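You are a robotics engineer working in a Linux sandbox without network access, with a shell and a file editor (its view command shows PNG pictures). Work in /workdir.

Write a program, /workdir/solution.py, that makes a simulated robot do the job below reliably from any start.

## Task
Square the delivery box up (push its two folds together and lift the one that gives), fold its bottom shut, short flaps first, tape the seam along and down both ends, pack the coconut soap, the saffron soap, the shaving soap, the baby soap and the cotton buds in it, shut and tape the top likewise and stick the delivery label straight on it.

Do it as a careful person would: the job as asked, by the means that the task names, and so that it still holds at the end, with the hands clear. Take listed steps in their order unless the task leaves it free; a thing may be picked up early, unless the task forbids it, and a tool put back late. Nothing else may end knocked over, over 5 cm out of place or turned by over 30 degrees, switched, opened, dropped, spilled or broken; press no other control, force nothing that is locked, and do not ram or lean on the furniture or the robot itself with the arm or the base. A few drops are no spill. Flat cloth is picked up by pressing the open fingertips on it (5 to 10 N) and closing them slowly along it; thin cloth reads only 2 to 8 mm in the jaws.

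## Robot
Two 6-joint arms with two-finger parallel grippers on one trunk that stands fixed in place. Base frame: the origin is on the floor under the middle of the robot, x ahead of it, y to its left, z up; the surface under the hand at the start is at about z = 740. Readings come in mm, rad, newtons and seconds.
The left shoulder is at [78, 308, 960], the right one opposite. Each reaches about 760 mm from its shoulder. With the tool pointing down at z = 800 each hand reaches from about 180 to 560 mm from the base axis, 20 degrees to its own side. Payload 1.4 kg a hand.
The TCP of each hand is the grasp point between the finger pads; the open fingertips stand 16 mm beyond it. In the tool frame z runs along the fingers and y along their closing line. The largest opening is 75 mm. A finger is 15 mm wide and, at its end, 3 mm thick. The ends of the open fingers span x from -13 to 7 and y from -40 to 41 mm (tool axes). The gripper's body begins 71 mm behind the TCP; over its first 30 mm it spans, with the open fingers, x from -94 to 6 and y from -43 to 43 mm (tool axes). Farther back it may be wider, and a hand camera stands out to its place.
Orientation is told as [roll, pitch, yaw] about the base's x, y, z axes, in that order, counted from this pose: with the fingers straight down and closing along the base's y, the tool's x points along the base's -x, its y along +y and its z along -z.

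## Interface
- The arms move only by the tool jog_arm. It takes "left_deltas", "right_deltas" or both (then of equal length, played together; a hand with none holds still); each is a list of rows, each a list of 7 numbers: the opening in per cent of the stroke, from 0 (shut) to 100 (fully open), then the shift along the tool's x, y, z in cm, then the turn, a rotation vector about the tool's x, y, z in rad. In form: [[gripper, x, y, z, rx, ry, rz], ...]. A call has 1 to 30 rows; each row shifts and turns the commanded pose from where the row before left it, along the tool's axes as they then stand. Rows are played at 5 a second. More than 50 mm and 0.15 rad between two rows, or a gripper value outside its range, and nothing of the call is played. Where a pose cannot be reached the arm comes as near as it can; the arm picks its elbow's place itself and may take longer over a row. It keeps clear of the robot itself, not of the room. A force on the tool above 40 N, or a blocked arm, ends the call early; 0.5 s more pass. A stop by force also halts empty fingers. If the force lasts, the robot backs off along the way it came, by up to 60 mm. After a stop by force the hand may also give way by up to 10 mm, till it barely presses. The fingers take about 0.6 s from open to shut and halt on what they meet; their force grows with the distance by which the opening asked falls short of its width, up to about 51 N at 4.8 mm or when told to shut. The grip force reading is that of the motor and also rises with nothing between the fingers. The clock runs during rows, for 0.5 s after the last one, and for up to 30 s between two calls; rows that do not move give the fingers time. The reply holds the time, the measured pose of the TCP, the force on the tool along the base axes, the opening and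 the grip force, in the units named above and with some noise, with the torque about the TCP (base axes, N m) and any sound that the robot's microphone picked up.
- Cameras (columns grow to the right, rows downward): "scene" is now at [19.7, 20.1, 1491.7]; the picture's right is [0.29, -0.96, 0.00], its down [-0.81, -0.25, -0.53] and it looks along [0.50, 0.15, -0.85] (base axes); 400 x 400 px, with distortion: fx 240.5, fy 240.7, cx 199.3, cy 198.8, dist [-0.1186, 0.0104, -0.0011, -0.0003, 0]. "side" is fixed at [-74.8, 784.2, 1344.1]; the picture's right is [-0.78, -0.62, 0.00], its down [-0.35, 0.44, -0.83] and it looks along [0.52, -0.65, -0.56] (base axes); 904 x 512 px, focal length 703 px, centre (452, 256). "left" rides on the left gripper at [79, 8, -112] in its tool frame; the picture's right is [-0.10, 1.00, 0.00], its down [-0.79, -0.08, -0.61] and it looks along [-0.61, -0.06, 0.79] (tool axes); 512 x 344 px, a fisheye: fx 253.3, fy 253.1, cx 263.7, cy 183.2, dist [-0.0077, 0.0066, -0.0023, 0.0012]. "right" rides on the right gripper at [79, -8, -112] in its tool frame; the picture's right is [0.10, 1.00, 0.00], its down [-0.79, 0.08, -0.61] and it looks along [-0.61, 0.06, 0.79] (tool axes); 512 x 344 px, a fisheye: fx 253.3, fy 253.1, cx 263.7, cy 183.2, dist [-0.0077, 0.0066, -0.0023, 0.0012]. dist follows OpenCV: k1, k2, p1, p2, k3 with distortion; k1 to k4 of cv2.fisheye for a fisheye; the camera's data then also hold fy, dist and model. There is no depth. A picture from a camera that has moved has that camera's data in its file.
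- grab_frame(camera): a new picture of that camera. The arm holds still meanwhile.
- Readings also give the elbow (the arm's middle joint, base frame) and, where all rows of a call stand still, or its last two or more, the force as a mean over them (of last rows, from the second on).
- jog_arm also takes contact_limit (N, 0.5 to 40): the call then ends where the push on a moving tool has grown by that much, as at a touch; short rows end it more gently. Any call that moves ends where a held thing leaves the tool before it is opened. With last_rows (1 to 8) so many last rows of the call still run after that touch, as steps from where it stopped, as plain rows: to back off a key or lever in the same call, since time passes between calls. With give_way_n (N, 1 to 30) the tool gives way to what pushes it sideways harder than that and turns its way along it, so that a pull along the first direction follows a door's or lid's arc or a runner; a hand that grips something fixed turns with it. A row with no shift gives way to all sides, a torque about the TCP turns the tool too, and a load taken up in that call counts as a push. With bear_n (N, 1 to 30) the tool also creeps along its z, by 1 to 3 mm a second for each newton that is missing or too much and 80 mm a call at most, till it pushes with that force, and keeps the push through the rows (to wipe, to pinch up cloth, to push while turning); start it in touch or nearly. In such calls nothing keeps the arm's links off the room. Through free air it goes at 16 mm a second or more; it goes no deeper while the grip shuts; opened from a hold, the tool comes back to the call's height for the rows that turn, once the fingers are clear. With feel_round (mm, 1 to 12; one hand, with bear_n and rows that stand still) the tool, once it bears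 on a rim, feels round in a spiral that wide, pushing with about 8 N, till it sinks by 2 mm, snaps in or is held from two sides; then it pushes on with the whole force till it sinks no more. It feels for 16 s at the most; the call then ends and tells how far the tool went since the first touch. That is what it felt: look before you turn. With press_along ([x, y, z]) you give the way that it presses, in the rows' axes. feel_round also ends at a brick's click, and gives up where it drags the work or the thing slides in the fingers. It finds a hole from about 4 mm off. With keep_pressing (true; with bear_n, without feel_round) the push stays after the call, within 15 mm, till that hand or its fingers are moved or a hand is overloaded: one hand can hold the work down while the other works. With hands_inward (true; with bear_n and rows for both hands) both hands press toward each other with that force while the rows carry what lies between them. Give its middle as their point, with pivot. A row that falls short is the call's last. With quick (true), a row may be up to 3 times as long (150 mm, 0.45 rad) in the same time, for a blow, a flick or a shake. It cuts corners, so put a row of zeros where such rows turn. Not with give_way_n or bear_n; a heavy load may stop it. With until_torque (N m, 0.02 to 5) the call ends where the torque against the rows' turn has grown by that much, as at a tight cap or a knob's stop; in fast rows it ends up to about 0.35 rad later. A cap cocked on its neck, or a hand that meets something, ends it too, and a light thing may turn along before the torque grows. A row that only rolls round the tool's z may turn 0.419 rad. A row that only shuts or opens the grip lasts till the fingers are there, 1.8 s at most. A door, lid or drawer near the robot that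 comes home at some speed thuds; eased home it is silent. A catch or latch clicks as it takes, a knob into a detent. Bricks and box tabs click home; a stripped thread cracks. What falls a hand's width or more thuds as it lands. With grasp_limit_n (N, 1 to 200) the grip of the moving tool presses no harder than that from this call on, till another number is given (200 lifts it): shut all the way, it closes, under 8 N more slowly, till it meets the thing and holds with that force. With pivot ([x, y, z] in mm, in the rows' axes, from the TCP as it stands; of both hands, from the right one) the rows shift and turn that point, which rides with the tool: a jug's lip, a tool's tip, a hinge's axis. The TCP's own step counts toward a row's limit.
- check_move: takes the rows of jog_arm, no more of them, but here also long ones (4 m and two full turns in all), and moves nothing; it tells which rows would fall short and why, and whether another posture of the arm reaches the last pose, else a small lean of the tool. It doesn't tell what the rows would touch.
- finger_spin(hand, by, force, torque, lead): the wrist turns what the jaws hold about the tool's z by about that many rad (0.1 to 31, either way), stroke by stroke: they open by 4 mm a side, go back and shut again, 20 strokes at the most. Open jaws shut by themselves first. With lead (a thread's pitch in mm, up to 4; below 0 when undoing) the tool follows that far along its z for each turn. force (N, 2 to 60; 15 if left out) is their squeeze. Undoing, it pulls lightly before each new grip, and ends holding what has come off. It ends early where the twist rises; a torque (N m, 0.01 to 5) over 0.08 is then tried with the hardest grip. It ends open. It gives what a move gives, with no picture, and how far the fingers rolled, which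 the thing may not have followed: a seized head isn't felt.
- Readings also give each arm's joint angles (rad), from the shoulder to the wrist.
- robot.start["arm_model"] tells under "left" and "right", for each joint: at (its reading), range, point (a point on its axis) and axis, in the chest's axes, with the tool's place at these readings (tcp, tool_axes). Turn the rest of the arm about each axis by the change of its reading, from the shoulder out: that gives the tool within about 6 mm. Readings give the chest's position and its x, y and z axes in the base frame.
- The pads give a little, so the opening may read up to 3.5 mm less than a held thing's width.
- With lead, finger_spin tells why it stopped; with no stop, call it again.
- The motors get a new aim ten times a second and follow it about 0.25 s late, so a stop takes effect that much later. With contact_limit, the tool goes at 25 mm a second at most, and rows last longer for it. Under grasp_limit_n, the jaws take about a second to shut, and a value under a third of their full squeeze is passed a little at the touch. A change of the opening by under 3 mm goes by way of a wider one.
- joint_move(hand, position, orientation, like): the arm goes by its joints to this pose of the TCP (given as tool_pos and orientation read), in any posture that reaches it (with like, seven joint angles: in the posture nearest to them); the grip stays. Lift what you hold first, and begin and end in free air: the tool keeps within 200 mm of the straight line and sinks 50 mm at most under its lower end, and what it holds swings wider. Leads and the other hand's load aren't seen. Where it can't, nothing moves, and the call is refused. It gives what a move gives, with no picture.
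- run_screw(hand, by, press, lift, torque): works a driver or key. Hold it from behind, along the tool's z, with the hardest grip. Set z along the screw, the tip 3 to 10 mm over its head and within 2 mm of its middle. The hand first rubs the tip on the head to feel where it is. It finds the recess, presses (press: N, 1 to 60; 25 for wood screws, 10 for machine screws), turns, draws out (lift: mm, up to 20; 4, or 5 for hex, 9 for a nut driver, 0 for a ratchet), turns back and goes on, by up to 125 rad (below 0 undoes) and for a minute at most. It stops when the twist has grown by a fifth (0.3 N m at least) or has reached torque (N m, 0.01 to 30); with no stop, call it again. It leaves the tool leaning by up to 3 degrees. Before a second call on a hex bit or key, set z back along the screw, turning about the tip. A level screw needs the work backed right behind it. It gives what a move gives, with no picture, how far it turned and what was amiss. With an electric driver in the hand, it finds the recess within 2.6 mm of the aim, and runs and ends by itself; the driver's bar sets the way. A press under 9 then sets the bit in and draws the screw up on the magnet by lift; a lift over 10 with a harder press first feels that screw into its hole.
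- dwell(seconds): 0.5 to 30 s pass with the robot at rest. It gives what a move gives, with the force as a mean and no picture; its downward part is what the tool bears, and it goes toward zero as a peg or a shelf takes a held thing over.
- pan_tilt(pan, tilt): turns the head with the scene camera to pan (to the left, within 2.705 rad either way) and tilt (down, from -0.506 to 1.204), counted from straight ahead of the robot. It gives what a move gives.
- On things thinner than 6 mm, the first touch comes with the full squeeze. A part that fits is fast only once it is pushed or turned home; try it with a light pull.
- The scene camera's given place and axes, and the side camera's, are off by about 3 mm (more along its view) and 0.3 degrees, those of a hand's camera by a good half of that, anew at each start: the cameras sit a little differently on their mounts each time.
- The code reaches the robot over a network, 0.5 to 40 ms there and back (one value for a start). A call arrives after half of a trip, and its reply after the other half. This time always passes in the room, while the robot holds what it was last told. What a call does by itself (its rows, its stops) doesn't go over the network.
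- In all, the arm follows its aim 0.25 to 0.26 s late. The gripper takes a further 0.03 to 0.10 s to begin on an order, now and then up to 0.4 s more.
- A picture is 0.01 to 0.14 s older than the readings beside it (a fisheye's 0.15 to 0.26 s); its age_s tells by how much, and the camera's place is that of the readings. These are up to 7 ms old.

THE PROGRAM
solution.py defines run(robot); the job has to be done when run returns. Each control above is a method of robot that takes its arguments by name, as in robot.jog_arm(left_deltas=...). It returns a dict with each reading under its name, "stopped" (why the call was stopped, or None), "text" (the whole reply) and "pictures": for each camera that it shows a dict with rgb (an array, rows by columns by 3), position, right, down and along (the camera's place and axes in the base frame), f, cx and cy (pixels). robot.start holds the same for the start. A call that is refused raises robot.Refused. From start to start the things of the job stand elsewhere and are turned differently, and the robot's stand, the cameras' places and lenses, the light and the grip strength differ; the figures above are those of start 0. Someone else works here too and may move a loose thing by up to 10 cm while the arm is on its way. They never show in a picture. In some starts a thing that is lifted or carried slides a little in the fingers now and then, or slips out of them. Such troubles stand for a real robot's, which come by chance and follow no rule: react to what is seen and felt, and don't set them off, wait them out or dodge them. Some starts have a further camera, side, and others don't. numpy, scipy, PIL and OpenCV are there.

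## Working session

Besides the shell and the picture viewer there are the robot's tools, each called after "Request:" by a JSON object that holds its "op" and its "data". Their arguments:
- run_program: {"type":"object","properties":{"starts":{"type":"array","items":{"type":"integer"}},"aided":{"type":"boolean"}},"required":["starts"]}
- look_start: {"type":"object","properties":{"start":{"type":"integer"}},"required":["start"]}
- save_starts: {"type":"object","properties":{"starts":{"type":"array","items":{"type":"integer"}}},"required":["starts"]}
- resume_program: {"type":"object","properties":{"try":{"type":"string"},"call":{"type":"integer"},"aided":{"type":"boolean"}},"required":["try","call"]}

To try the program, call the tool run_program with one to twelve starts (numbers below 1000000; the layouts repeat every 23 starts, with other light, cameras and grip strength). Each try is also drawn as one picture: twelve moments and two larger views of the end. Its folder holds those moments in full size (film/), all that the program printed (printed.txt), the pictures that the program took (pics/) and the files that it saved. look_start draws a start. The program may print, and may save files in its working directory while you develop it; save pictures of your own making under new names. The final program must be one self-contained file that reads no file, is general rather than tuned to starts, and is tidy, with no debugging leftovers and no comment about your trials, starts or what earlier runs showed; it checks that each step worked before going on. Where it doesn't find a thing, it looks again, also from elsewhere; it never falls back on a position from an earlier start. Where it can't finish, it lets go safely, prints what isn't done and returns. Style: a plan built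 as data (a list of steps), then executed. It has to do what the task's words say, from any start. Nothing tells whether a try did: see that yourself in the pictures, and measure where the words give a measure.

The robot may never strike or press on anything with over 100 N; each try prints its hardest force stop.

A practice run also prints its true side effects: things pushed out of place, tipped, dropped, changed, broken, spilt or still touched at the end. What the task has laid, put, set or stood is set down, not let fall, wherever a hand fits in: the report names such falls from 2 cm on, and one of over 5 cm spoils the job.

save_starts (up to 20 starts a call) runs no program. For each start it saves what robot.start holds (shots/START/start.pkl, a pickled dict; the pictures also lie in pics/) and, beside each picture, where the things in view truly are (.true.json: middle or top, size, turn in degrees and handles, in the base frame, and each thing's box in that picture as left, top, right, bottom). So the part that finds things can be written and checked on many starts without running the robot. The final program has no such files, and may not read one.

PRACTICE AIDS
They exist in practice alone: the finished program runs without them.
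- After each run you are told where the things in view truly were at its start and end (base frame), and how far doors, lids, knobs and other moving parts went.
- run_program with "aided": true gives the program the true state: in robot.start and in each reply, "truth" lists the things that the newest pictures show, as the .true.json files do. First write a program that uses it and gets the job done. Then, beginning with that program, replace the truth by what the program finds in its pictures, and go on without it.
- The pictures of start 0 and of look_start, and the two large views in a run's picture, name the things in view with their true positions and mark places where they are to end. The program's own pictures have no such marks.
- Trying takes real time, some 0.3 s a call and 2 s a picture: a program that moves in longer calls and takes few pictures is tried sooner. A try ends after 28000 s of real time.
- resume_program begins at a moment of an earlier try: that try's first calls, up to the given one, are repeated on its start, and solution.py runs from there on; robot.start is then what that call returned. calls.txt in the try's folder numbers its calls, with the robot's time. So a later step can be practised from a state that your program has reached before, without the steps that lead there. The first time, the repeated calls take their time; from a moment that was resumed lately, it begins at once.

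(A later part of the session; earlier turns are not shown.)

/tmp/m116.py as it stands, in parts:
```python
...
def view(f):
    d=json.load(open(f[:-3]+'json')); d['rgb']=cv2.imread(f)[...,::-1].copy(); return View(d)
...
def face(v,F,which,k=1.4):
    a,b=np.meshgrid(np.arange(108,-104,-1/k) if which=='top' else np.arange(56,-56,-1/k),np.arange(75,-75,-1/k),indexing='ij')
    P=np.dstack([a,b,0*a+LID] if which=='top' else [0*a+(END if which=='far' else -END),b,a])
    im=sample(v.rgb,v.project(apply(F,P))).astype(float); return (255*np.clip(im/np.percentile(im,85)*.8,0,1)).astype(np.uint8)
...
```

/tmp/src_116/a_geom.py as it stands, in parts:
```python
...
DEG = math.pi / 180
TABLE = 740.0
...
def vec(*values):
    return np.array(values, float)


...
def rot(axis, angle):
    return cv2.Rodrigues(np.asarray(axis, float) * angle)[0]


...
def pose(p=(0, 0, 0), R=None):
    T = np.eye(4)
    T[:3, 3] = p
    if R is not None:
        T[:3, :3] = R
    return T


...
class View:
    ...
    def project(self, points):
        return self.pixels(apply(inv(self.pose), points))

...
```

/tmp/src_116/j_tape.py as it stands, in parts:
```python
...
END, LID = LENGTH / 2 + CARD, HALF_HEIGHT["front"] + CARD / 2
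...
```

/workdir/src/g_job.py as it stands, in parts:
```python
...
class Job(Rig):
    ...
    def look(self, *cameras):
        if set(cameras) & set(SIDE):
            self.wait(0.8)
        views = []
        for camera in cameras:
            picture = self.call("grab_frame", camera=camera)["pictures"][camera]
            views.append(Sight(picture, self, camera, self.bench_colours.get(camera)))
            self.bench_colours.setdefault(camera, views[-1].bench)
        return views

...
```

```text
truly, at the start (base frame, mm): coconut soap middle [414.0, 269.0, 766.0], turned 80.0 degrees; delivery box inside top [383.0, 111.0, 813.0], turned -92.0 degrees; saffron soap middle [472.0, 354.0, 766.0], turned 178.0 degrees; shaving soap middle [482.0, 278.0, 760.0], turned 126.0 degrees; baby soap middle [572.0, 323.0, 764.0], turned -74.0 degrees; cotton buds middle [629.0, 98.0, 762.0], turned 109.0 degrees; delivery label middle [380.0, -233.0, 815.0], turned -72.0 degrees; pink face cloth middle [431.0, -521.0, 760.0], its own corners [[366.0, -453.0, 748.0], [357.0, -580.0, 744.0], [509.0, -597.0, 745.0], [509.0, -419.0, 743.0]], 33% lying open; label feeder middle [416.0, -221.0, 777.0], turned -72.0 degrees; delivery box left bottom flap middle [346.0, 142.0, 748.0], turned to 0.0 degrees (shut 90.0, open 0.0); delivery box front bottom flap middle [342.0, 112.0, 742.0], turned to 0.0 degrees (shut 90.0, open 0.0); delivery box left wall middle [429.0, 140.0, 748.0], turned to 2.0 degrees (shut 90.0, open 0.0); display hook middle [402.0, 442.0, 751.0], turned -87.0 degrees; delivery box left top flap middle [511.0, 137.0, 748.0], turned to 0.0 degrees (shut 90.0, open 0.0); delivery box front top flap middle [514.0, 107.0, 742.0], turned to 0.0 degrees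 (shut 90.0, open 0.0); display hook middle [402.0, 504.0, 751.0], turned -92.0 degrees
truly, at the end (base frame, mm): delivery box middle [396.0, 32.0, 792.0], turned 178.0 degrees; coconut soap middle [344.0, 55.0, 773.0], turned 176.0 degrees; delivery box inside top [399.0, 104.0, 748.0], turned 178.0 degrees; saffron soap middle [348.0, 154.0, 773.0], turned 178.0 degrees; shaving soap middle [439.0, 124.0, 767.0], turned 176.0 degrees; baby soap middle [347.0, 106.0, 771.0], turned 178.0 degrees; cotton buds middle [447.0, 74.0, 769.0], turned -2.0 degrees; delivery label middle [401.0, 67.0, 845.0], turned -92.0 degrees; pink face cloth middle [431.0, -521.0, 760.0], its own corners [[366.0, -453.0, 748.0], [357.0, -580.0, 744.0], [509.0, -597.0, 745.0], [509.0, -419.0, 743.0]], 33% lying open; display hook middle [402.0, 504.0, 751.0], turned -92.0 degrees; display hook middle [402.0, 442.0, 751.0], turned -87.0 degrees; display hook middle [402.0, 559.0, 751.0], turned -88.0 degrees; cross bar middle [340.0, 760.0, 752.0], turned -89.0 degrees; thumb nut middle [515.0, 505.0, 747.0], turned -90.0 degrees; red price ticket middle [515.0, 435.0, 755.0], turned -87.0 degrees; header sign middle [398.0, 760.0, 778.0], turned -91.0 degrees
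truly, parts that move: delivery box left bottom flap turns from 90 (shut) to 0 (open) degrees: 0 at the start, 0 to 140.8 on the way, 89.7 at the end; delivery box front bottom flap turns from 90 (shut) to 0 (open) degrees: 0 at the start, 0 to 90.3 on the way, 90 at the end; delivery box left wall turns from 90 (shut) to 0 (open) degrees: 2 at the start, 2 to 135 on the way, 89.3 at the end; delivery box left top flap turns from 90 (shut) to 0 (open) degrees: 0 at the start, 0 to 120.2 on the way, 89.9 at the end; delivery box front top flap turns from 90 (shut) to 0 (open) degrees: 0 at the start, -1.7 to 90.3 on the way, 90.2 at the end; delivery box back wall turns from 90 (shut) to 0 (open) degrees: 178 at the start, 45 to 178 on the way, 90.7 at the end; delivery box back top flap turns from 90 (shut) to 0 (open) degrees: 0 at the start, -0.1 to 90.3 on the way, 89.9 at the end; delivery box back bottom flap turns from 90 (shut) to 0 (open) degrees: 0 at the start, -1.7 to 90.4 on the way, 90 at the end

start 178: the program ran to its end; ended at 1746 s after 995 calls; force stops 0; side effects: none; picture: runs/117_start178/film.png
truly, at the start (base frame, mm): coconut soap middle [256.0, 247.0, 766.0], turned -77.0 degrees; delivery box inside top [365.0, 150.0, 813.0], turned -90.0 degrees; saffron soap middle [413.0, 339.0, 766.0], turned -84.0 degrees; shaving soap middle [573.0, 131.0, 760.0], turned -145.0 degrees; baby soap middle [557.0, 419.0, 764.0], turned 158.0 degrees; cotton buds middle [565.0, 296.0, 762.0], turned 86.0 degrees; delivery label middle [313.0, -185.0, 815.0], turned -90.0 degrees; delivery box back bottom flap middle [324.0, 10.0, 751.0], turned to 0.0 degrees (shut 90.0, open 0.0); delivery box left bottom flap middle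 [327.0, 180.0, 748.0], turned to 0.0 degrees (shut 90.0, open 0.0); delivery box back wall middle [410.0, 10.0, 751.0], turned to 178.0 degrees (shut 90.0, open 0.0); delivery box right wall middle [410.0, -20.0, 744.0], turned to 2.0 degrees (shut 90.0, open 0.0); delivery box front bottom flap middle [324.0, 150.0, 742.0], turned to 0.0 degrees (shut 90.0, open 0.0); delivery box left wall middle [410.0, 180.0, 748.0], turned to 2.0 degrees (shut 90.0, open 0.0); label feeder middle [351.0, -185.0, 777.0], turned -90.0 degrees; delivery box back top flap middle [496.0, 10.0, 751.0], turned to 0.0 degrees (shut 90.0, open 0.0); delivery box right top flap middle [492.0, -20.0, 744.0], turned to -0.0 degrees (shut 90.0, open 0.0)
truly, at the end (base frame, mm): delivery box middle [436.0, 47.0, 792.0], turned 179.0 degrees; coconut soap middle [385.0, 69.0, 773.0], turned -4.0 degrees; delivery box inside top [437.0, 119.0, 748.0], turned 179.0 degrees; saffron soap middle [389.0, 170.0, 773.0], turned -1.0 degrees; shaving soap middle [482.0, 143.0, 767.0], turned 179.0 degrees; baby soap middle [386.0, 119.0, 771.0], turned 178.0 degrees; cotton buds middle [484.0, 91.0, 769.0], turned 177.0 degrees; delivery label middle [437.0, 84.0, 845.0], turned -90.0 degrees; pink face cloth middle [381.0, -471.0, 760.0], its own corners [[316.0, -403.0, 748.0], [307.0, -530.0, 744.0], [459.0, -547.0, 745.0], [459.0, -369.0, 743.0]], 33% lying open; display hook middle [352.0, 492.0, 751.0], turned -87.0 degrees; display hook middle [352.0, 554.0, 751.0], turned -92.0 degrees; display hook middle [352.0, 609.0, 751.0], turned -88.0 degrees; red price ticket middle [465.0, 485.0, 755.0], turned -87.0 degrees; thumb nut middle [465.0, 555.0, 747.0], turned -90.0 degrees; thumb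 nut middle [465.0, 610.0, 747.0], turned -90.0 degrees; square upright middle [555.0, 525.0, 828.0], turned -90.0 degrees
truly, parts that move: delivery box back bottom flap turns from 90 (shut) to 0 (open) degrees: 0 at the start, -1.7 to 90.3 on the way, 90 at the end; delivery box left bottom flap turns from 90 (shut) to 0 (open) degrees: 0 at the start, 0 to 145 on the way, 89.7 at the end; delivery box back wall turns from 90 (shut) to 0 (open) degrees: 178 at the start, 45 to 178 on the way, 90.8 at the end; delivery box right wall turns from 90 (shut) to 0 (open) degrees: 2 at the start, 2 to 135 on the way, 89.2 at the end; delivery box front bottom flap turns from 90 (shut) to 0 (open) degrees: 0 at the start, 0 to 90.3 on the way, 90 at the end; delivery box left wall turns from 90 (shut) to 0 (open) degrees: 2 at the start, 2 to 135 on the way, 89.2 at the end; delivery box back top flap turns from 90 (shut) to 0 (open) degrees: 0 at the start, -0.6 to 90.3 on the way, 90 at the end; delivery box right top flap turns from 90 (shut) to 0 (open) degrees: -0 at the start, -0 to 123.1 on the way, 89.9 at the end

start 180: the program ran to its end; ended at 1930 s after 1113 calls; force stops 0; side effects: none; picture: runs/117_start180/film.png
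truly, at the start (base frame, mm): delivery box middle [513.0, 171.0, 742.0], turned -73.0 degrees; coconut soap middle [429.0, 468.0, 766.0], turned -85.0 degrees; delivery box inside top [470.0, 158.0, 814.0], turned -73.0 degrees; saffron soap middle [455.0, 369.0, 766.0], turned 79.0 degrees; shaving soap middle [608.0, 447.0, 760.0], turned 49.0 degrees; baby soap middle [507.0, 457.0, 764.0], turned -159.0 degrees; cotton buds middle [686.0, 249.0, 762.0], turned -96.0 degrees; delivery label middle [426.0, -172.0, 815.0], turned -102.0 degrees; delivery box back bottom flap middle [471.0, 13.0, 750.0], turned to 0.0 degrees (shut 90.0, open 0.0); display hook middle [452.0, 542.0, 751.0], turned -87.0 degrees; delivery box front bottom flap middle [430.0, 147.0, 742.0], turned to 0.0 degrees (shut 90.0, open 0.0); delivery box left bottom flap middle [426.0, 177.0, 748.0], turned to 0.0 degrees (shut 90.0, open 0.0); label feeder middle [463.0, -180.0, 777.0], turned -102.0 degrees; display hook middle [452.0, 603.0, 751.0], turned -92.0 degrees; red price ticket middle [565.0, 535.0, 755.0], turned -87.0 degrees; delivery box left wall middle [504.0, 200.0, 748.0], turned to 2.0 degrees (shut 90.0, open 0.0)
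truly, at the end (base frame, mm): delivery box middle [420.0, 57.0, 792.0], turned 179.0 degrees; coconut soap middle [368.0, 80.0, 773.0], turned -2.0 degrees; delivery box inside top [421.0, 129.0, 748.0], turned 179.0 degrees; saffron soap middle [373.0, 181.0, 773.0], turned -180.0 degrees; shaving soap middle [467.0, 154.0, 767.0], turned -180.0 degrees; baby soap middle [368.0, 128.0, 771.0], turned 178.0 degrees; cotton buds middle [469.0, 101.0, 769.0], turned 178.0 degrees; delivery label middle [422.0, 94.0, 845.0], turned -91.0 degrees; display hook middle [452.0, 542.0, 751.0], turned -87.0 degrees; pink face cloth middle [481.0, -421.0, 760.0], its own corners [[415.0, -353.0, 748.0], [406.0, -480.0, 744.0], [558.0, -497.0, 745.0], [559.0, -319.0, 743.0]], 33% lying open; display hook middle [452.0, 603.0, 751.0], turned -92.0 degrees; display hook middle [452.0, 659.0, 751.0], turned -88.0 degrees; delivery box back wall middle [420.0, 201.0, 792.0], turned to 90.9 degrees (shut 90.0, open 0.0); delivery box back top flap middle [419.0, 165.0, 843.0], turned to 89.9 degrees (shut 90.0, open 0.0); red price ticket middle [565.0, 535.0, 755.0], turned -87.0 degrees; delivery box right top flap middle [354.0, 130.0, 839.0], turned to 89.9 degrees (shut 90.0, open 0.0)
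truly, parts that move: delivery box back bottom flap turns from 90 (shut) to 0 (open) degrees: 0 at the start, -1.7 to 90.3 on the way, 90 at the end; delivery box front bottom flap turns from 90 (shut) to 0 (open) degrees: 0 at the start, 0 to 90.3 on the way, 90 at the end; delivery box left bottom flap turns from 90 (shut) to 0 (open) degrees: 0 at the start, 0 to 144.4 on the way, 89.7 at the end; delivery box left wall turns from 90 (shut) to 0 (open) degrees: 2 at the start, 2 to 135 on the way, 89.1 at the end; delivery box left top flap turns from 90 (shut) to 0 (open) degrees: 0 at the start, 0 to 124.8 on the way, 89.9 at the end; delivery box front top flap turns from 90 (shut) to 0 (open) degrees: 0 at the start, -1.5 to 90.3 on the way, 90.2 at the end; delivery box back wall turns from 90 (shut) to 0 (open) degrees: 178 at the start, 45 to 178 on the way, 90.9 at the end; delivery box back top flap turns from 90 (shut) to 0 (open) degrees: 0.1 at the start, 0.1 to 90.3 on the way, 89.9 at the end

start 181: the program ran to its end; ended at 1745 s after 1009 calls; force stops 0; side effects: none; picture: runs/117_start181/film.png
truly, at the start (base frame, mm): coconut soap middle [514.0, 236.0, 766.0], turned -64.0 degrees; delivery box inside top [393.0, 61.0, 813.0], turned -90.0 degrees; saffron soap middle [394.0, 216.0, 766.0], turned -34.0 degrees; shaving soap middle [699.0, 341.0, 760.0], turned 79.0 degrees; baby soap middle [621.0, 70.0, 764.0], turned 67.0 degrees; cotton buds middle [652.0, 242.0, 762.0], turned -93.0 degrees; delivery label middle [456.0, -301.0, 815.0], turned -77.0 degrees; delivery box back bottom flap middle [352.0, -79.0, 751.0], turned to 0.0 degrees (shut 90.0, open 0.0); delivery box right bottom flap middle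 [356.0, -109.0, 744.0], turned to -0.0 degrees (shut 90.0, open 0.0); delivery box front bottom flap middle [351.0, 61.0, 742.0], turned to 0.0 degrees (shut 90.0, open 0.0); delivery box left bottom flap middle [355.0, 91.0, 748.0], turned to 0.0 degrees (shut 90.0, open 0.0); delivery box back wall middle [438.0, -79.0, 751.0], turned to 178.0 degrees (shut 90.0, open 0.0); delivery box right wall middle [438.0, -109.0, 744.0], turned to 2.0 degrees (shut 90.0, open 0.0); delivery box left wall middle [437.0, 91.0, 748.0], turned to 2.0 degrees (shut 90.0, open 0.0); delivery box left top flap middle [520.0, 91.0, 748.0], turned to 0.0 degrees (shut 90.0, open 0.0); delivery box back top flap middle [524.0, -79.0, 751.0], turned to 0.0 degrees (shut 90.0, open 0.0)
truly, at the end (base frame, mm): delivery box middle [420.0, 32.0, 792.0], turned 175.0 degrees; coconut soap middle [372.0, 68.0, 773.0], turned 173.0 degrees; delivery box inside top [427.0, 104.0, 748.0], turned 175.0 degrees; shaving soap middle [469.0, 133.0, 767.0], turned -4.0 degrees; baby soap middle [376.0, 107.0, 771.0], turned -6.0 degrees; cotton buds middle [473.0, 76.0, 769.0], turned 174.0 degrees; delivery label middle [424.0, 68.0, 845.0], turned -95.0 degrees; pink face cloth middle [481.0, -571.0, 760.0], its own corners [[415.0, -503.0, 748.0], [406.0, -630.0, 744.0], [558.0, -647.0, 745.0], [559.0, -469.0, 743.0]], 33% lying open; display hook middle [452.0, 509.0, 751.0], turned -88.0 degrees; cross bar middle [390.0, 710.0, 752.0], turned -89.0 degrees; display hook middle [452.0, 453.0, 751.0], turned -92.0 degrees; header sign middle [448.0, 710.0, 778.0], turned -91.0 degrees; display hook middle [452.0, 392.0, 751.0], turned -87.0 degrees; label feeder middle [493.0, -292.0, 777.0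], turned -78.0 degrees; thumb nut middle [565.0, 510.0, 747.0], turned -90.0 degrees; thumb nut middle [565.0, 455.0, 747.0], turned -90.0 degrees
truly, parts that move: delivery box back bottom flap turns from 90 (shut) to 0 (open) degrees: 0 at the start, -1.5 to 90.3 on the way, 90 at the end; delivery box right bottom flap turns from 90 (shut) to 0 (open) degrees: -0 at the start, -0 to 142 on the way, 89.7 at the end; delivery box front bottom flap turns from 90 (shut) to 0 (open) degrees: 0 at the start, 0 to 90.3 on the way, 90 at the end; delivery box left bottom flap turns from 90 (shut) to 0 (open) degrees: 0 at the start, 0 to 142.3 on the way, 89.7 at the end; delivery box back wall turns from 90 (shut) to 0 (open) degrees: 178 at the start, 45 to 178 on the way, 90.8 at the end; delivery box right wall turns from 90 (shut) to 0 (open) degrees: 2 at the start, 2 to 135 on the way, 89.2 at the end; delivery box left wall turns from 90 (shut) to 0 (open) degrees: 2 at the start, 2 to 135 on the way, 89.2 at the end; delivery box left top flap turns from 90 (shut) to 0 (open) degrees: 0 at the start, 0 to 121.4 on the way, 90 at the end

start 183: the program ran to its end; ended at 1916 s after 1101 calls; force stops 0; side effects: none; picture: runs/117_start183/film.png
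truly, at the start (base frame, mm): coconut soap middle [384.0, 378.0, 766.0], turned 27.0 degrees; delivery box inside top [460.0, 97.0, 813.0], turned -90.0 degrees; saffron soap middle [499.0, 268.0, 766.0], turned 88.0 degrees; shaving soap middle [411.0, 297.0, 760.0], turned -120.0 degrees; baby soap middle [669.0, 244.0, 764.0], turned -116.0 degrees; cotton buds middle [674.0, 99.0, 762.0], turned 150.0 degrees; delivery label middle [383.0, -209.0, 815.0], turned -89.0 degrees; delivery box left bottom flap middle [422.0, 127.0, 748.0], turned to 0.0 degrees (shut 90.0, open 0.0); delivery box back bottom flap middle [419.0, -43.0, 751.0], turned to 0.0 degrees (shut 90.0, open 0.0); delivery box front bottom flap middle [418.0, 97.0, 742.0], turned to 0.0 degrees (shut 90.0, open 0.0); delivery box left wall middle [504.0, 127.0, 748.0], turned to 2.0 degrees (shut 90.0, open 0.0); label feeder middle [421.0, -208.0, 777.0], turned -89.0 degrees; delivery box back wall middle [505.0, -43.0, 751.0], turned to 178.0 degrees (shut 90.0, open 0.0); display hook middle [452.0, 442.0, 751.0], turned -87.0 degrees; delivery box right wall middle [505.0, -73.0, 744.0], turned to 2.0 degrees (shut 90.0, open 0.0); delivery box left top flap middle [587.0, 128.0, 748.0], turned to 0.0 degrees (shut 90.0, open 0.0)
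truly, at the end (base frame, mm): delivery box middle [426.0, 41.0, 792.0], turned 178.0 degrees; delivery box inside top [428.0, 113.0, 748.0], turned 178.0 degrees; saffron soap middle [378.0, 166.0, 773.0], turned -180.0 degrees; shaving soap middle [472.0, 136.0, 767.0], turned 178.0 degrees; baby soap middle [374.0, 112.0, 771.0], turned -3.0 degrees; cotton buds middle [477.0, 83.0, 769.0], turned -3.0 degrees; delivery label middle [429.0, 77.0, 845.0], turned -92.0 degrees; pink face cloth middle [481.0, -521.0, 760.0], its own corners [[416.0, -453.0, 748.0], [407.0, -580.0, 744.0], [559.0, -597.0, 745.0], [559.0, -419.0, 743.0]], 33% lying open; display hook middle [452.0, 504.0, 751.0], turned -92.0 degrees; display hook middle [452.0, 559.0, 751.0], turned -88.0 degrees; display hook middle [452.0, 442.0, 751.0], turned -87.0 degrees; cross bar middle [390.0, 760.0, 752.0], turned -89.0 degrees; header sign middle [448.0, 760.0, 778.0], turned -91.0 degrees; thumb nut middle [565.0, 505.0, 747.0], turned -90.0 degrees; thumb nut middle [565.0, 560.0, 747.0], turned -90.0 degrees; red price ticket middle [565.0, 435.0, 755.0], turned -87.0 degrees
truly, parts that move: delivery box left bottom flap turns from 90 (shut) to 0 (open) degrees: 0 at the start, 0 to 144.2 on the way, 89.7 at the end; delivery box back bottom flap turns from 90 (shut) to 0 (open) degrees: 0 at the start, -1.4 to 90.3 on the way, 90 at the end; delivery box front bottom flap turns from 90 (shut) to 0 (open) degrees: 0 at the start, 0 to 90.3 on the way, 90 at the end; delivery box left wall turns from 90 (shut) to 0 (open) degrees: 2 at the start, 2 to 135 on the way, 89.2 at the end; delivery box back wall turns from 90 (shut) to 0 (open) degrees: 178 at the start, 45 to 178 on the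 way, 90.8 at the end; delivery box right wall turns from 90 (shut) to 0 (open) degrees: 2 at the start, 2 to 135 on the way, 89.2 at the end; delivery box left top flap turns from 90 (shut) to 0 (open) degrees: 0 at the start, 0 to 122.5 on the way, 89.9 at the end; delivery box front top flap turns from 90 (shut) to 0 (open) degrees: 0 at the start, -1.5 to 90.3 on the way, 90.2 at the end
```

```bash
cd /workdir; cat > /tmp/m117.py <<'EOF'
import sys; sys.path.insert(0,'/tmp')
from m116 import *
E={166:(412,129,0),167:(465,69,-7),171:(419,110,-4),173:(416,134,3),175:(399,104,-2),178:(437,119,-1),180:(421,129,-1),181:(427,104,-5),183:(428,113,-2)}
def allp(s): return sorted(glob.glob(f'runs/117_start{s}/pics/*.png'),key=lambda f:int(os.path.basename(f).split('_')[0]))
def timed(s):
    C=[l.split() for l in open(f'runs/117_start{s}/calls.txt')]; G=[float(c[1]) for c in C if c[3]=='grab_frame']
    return [(g,f) for g,f in zip(G,allp(s)[-len(G):]) if 'scene' in f],float(C[-1][1])
def crop(f,P,size,text,w=210,h=190):
    v=view(f); p=v.project(P); k=h/(size*245/np.linalg.norm(v.pose[:3,3]-P))
    im=cv2.warpAffine(v.rgb,np.array([[k,0,w/2-k*p[0]],[0,k,h/2-k*p[1]]]),(w,h),flags=cv2.INTER_CUBIC).astype(float); im=(255*np.clip(im/np.percentile(im,90)*.85,0,1)**.8).astype(np.uint8)
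    cv2.putText(im,text,(4,16),0,.5,(255,255,0),1); return im
T=[]
for s,(x,y,w) in E.items():
    F=pose((x,y,TABLE+LID),rot(Z,w*DEG)); v=view(timed(s)[0][-1][1])
    im=np.vstack([face(v,F,'top',.95),face(v,F,'near',.95)]).copy(); cv2.putText(im,str(s),(4,16),0,.55,(255,255,255),1); T.append(im)
rows=[cv2.resize(np.hstack(T),(1260,300))]
for s in (181,183):
    S,end=timed(s); rows.append(np.hstack([crop(f,vec(400,90,800),300,f'{s} {g:.0f}') for g,f in [min(S,key=lambda e:abs(e[0]-end+b)) for b in (760,700,650,600,550,500)]]))
cv2.imwrite('view/end117.jpg',np.vstack(rows)[...,::-1])
S,_=timed(174); S=[e for e in S if e[0]>540]; S=S[:12]+[S[i] for i in np.linspace(12,len(S)-1,6).astype(int)]
I=[crop(f,vec(470,40,820),520,f'174 {g:.0f}') for g,f in S]+[crop(f,vec(360,0,820),520,f'170 {g:.0f}') for g,f in timed(170)[0][-11::2]]
cv2.imwrite('view/fail117.jpg',np.vstack([np.hstack(I[i:i+6]) for i in range(0,24,6)])[...,::-1])
EOF
timeout 60 dev/py /tmp/m117.py; sed -n '/^def trap_short_flaps/,$p' src/h_box.py
```

```text
def trap_short_flaps(job, F):
    """Presses both short flaps down with one hand while the other folds a long flap over them."""
    blocks, options = job.blocks(["box"]), []

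    def folding(H, end, values, fold):
        return H @ pinching(88 * end, -end * values[0], values[1], fold * DEG)

    def pressing(H, values, height, force=0.0):
        spot = (WIDTH + CARD - values[3], 0, height + 7 * math.sin(values[2] * DEG) - 2)
        return tip_at(apply(H, spot), H[:3, :3] @ aimed(math.pi, values[2] * DEG), -force * Z)

    def score(values, floor):
        worst = job.ease(helper.hand, [pressing(H, values, 0), pressing(H, values, 30)], blocks, STROKE, floor=floor)
        if worst <= floor:
            return worst
        facing = [block(H, (WIDTH + 1, -100, -100), (WIDTH + 6, 100, FLAP)), block(H, (0, -103, -100), (WIDTH, 103, -2))]
        worst = min(worst, 15 + job.ease(helper.hand, [pressing(H, values, 0)], facing[:1], STROKE))
        beside = helper.body(helper.posture_for(pressing(H, values, 0).pose)[0], STROKE)
        poses = [folding(H, end, values, fold) @ pose(-back * Z) for fold, back in ((0, 0), (35, 0), (70, 0), (0, 42), (40, 45))]
        return min(worst, job.ease(hand, poses, blocks, 30, beside, floor, facing))

    for hand in SIDE:
        for H in (hinge(F, side) for side in LONG):
            helper, end = job.other(hand), np.sign(H[:3, 1] @ (arm_base(hand) - F[:3, 3]))
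            options.append((*best_choice(score, (30, -1, 10, 35), (90, 1, 35, 62), tries=150), hand, helper.hand, H, end))
    ease, values, hand, helper, H, end = max(options, key=merit)
    job.note("trap", [round(option[0]) for option in options], values)
    if ease < 0:
        raise Trouble("the hands have no room to hold the short flaps down")
    job.open_to(**{helper: STROKE})
    job.travel(**{helper: pressing(H, values, 35)})
    job.follow(6, **{helper: pressing(H, values, -4, 8)})
    pinch(job, **{hand: folding(H, end, values, job.box.flaps[job.box.flap_at(H)] / DEG)})
    for fold in range(10, 71, 10):
        job.feel(**{hand: folding(H, end, values, fold)})
    job.wait(12)
    job.follow(**{hand: [folding(H, end, values, fold) for fold in (60, 50, 40)]})
    trapped = {job.box.flap_at(hinge(F, side)): 85 * DEG for side in SHORT}
    job.put_box(job.box.changed(flaps={job.box.flap_at(H): 38 * DEG, **trapped}))
    job.grip(**{hand: 20})
    job.follow(**{hand: job.arms[hand].aim.pose @ pose((0, 0, -45)), helper: pressing(H, values, 35)})
```

View /workdir/view/end117.jpg

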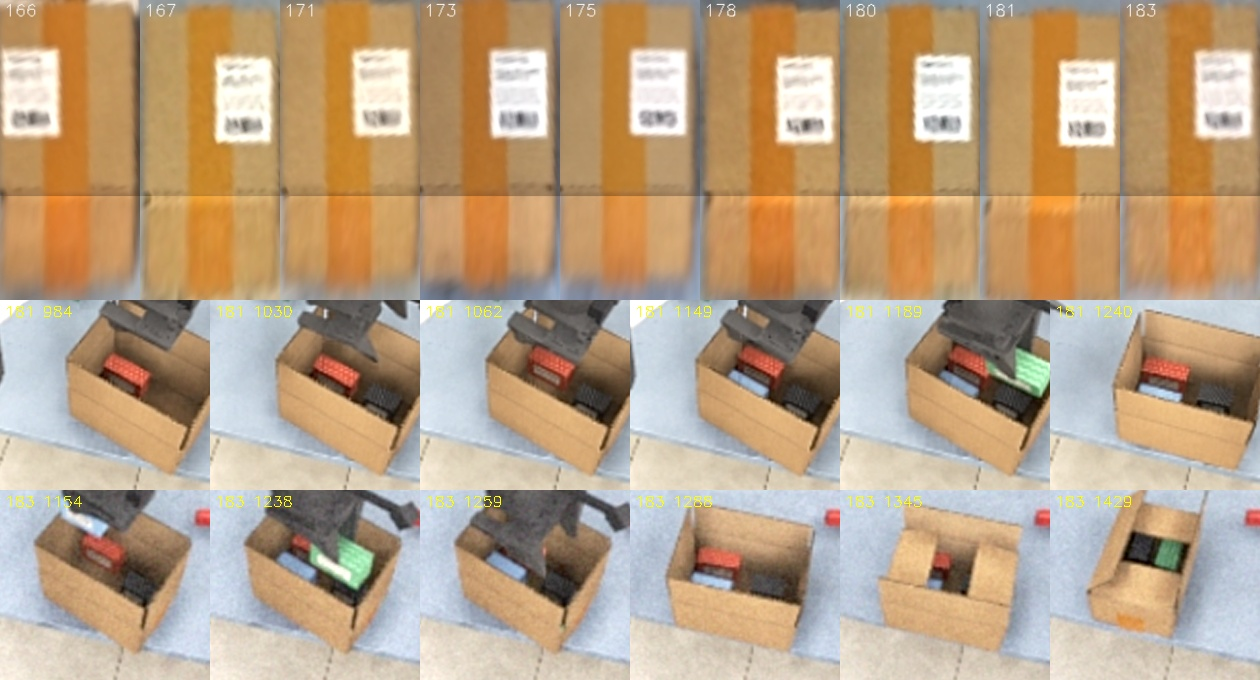

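View /workdir/view/fail117.jpg

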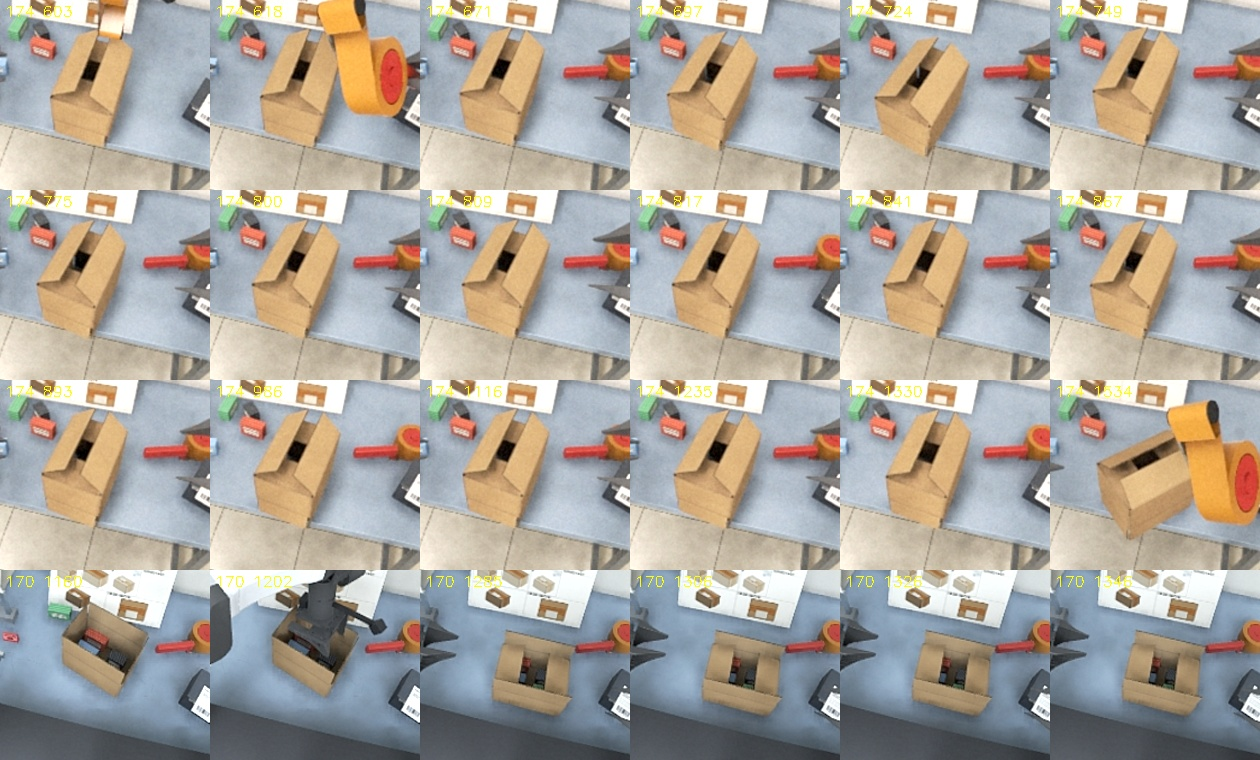

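```bash
cd /workdir; timeout 40 dev/py -c "
import glob,os,cv2,numpy as np
s=183; C=[l.split() for l in open(f'runs/117_start{s}/calls.txt')]; G=[float(c[1]) for c in C if c[3]=='grab_frame']
A=sorted(glob.glob(f'runs/117_start{s}/pics/*.png'),key=lambda f:int(os.path.basename(f).split('_')[0]))[-len(G):]
pick=lambda c,t:min(((abs(g-t),f) for g,f in zip(G,A) if c in os.path.basename(f)))[1]
cv2.imwrite('view/coco183.jpg',(255*(np.hstack([cv2.imread(pick('left',1259)),cv2.imread(pick('right',1345))])/255.)**.6).astype('uint8'))"; cmp solution.py /tmp/solution_116.py && echo "solution.py is the tested file"
```

```text
solution.py is the tested file
```

View /workdir/view/coco183.jpg

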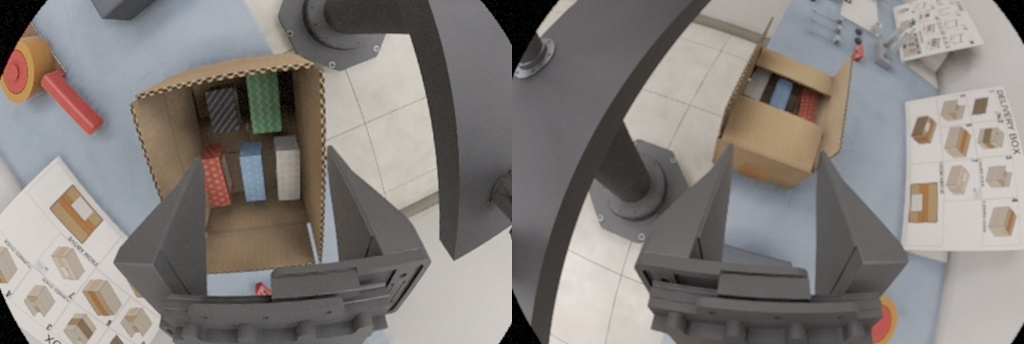

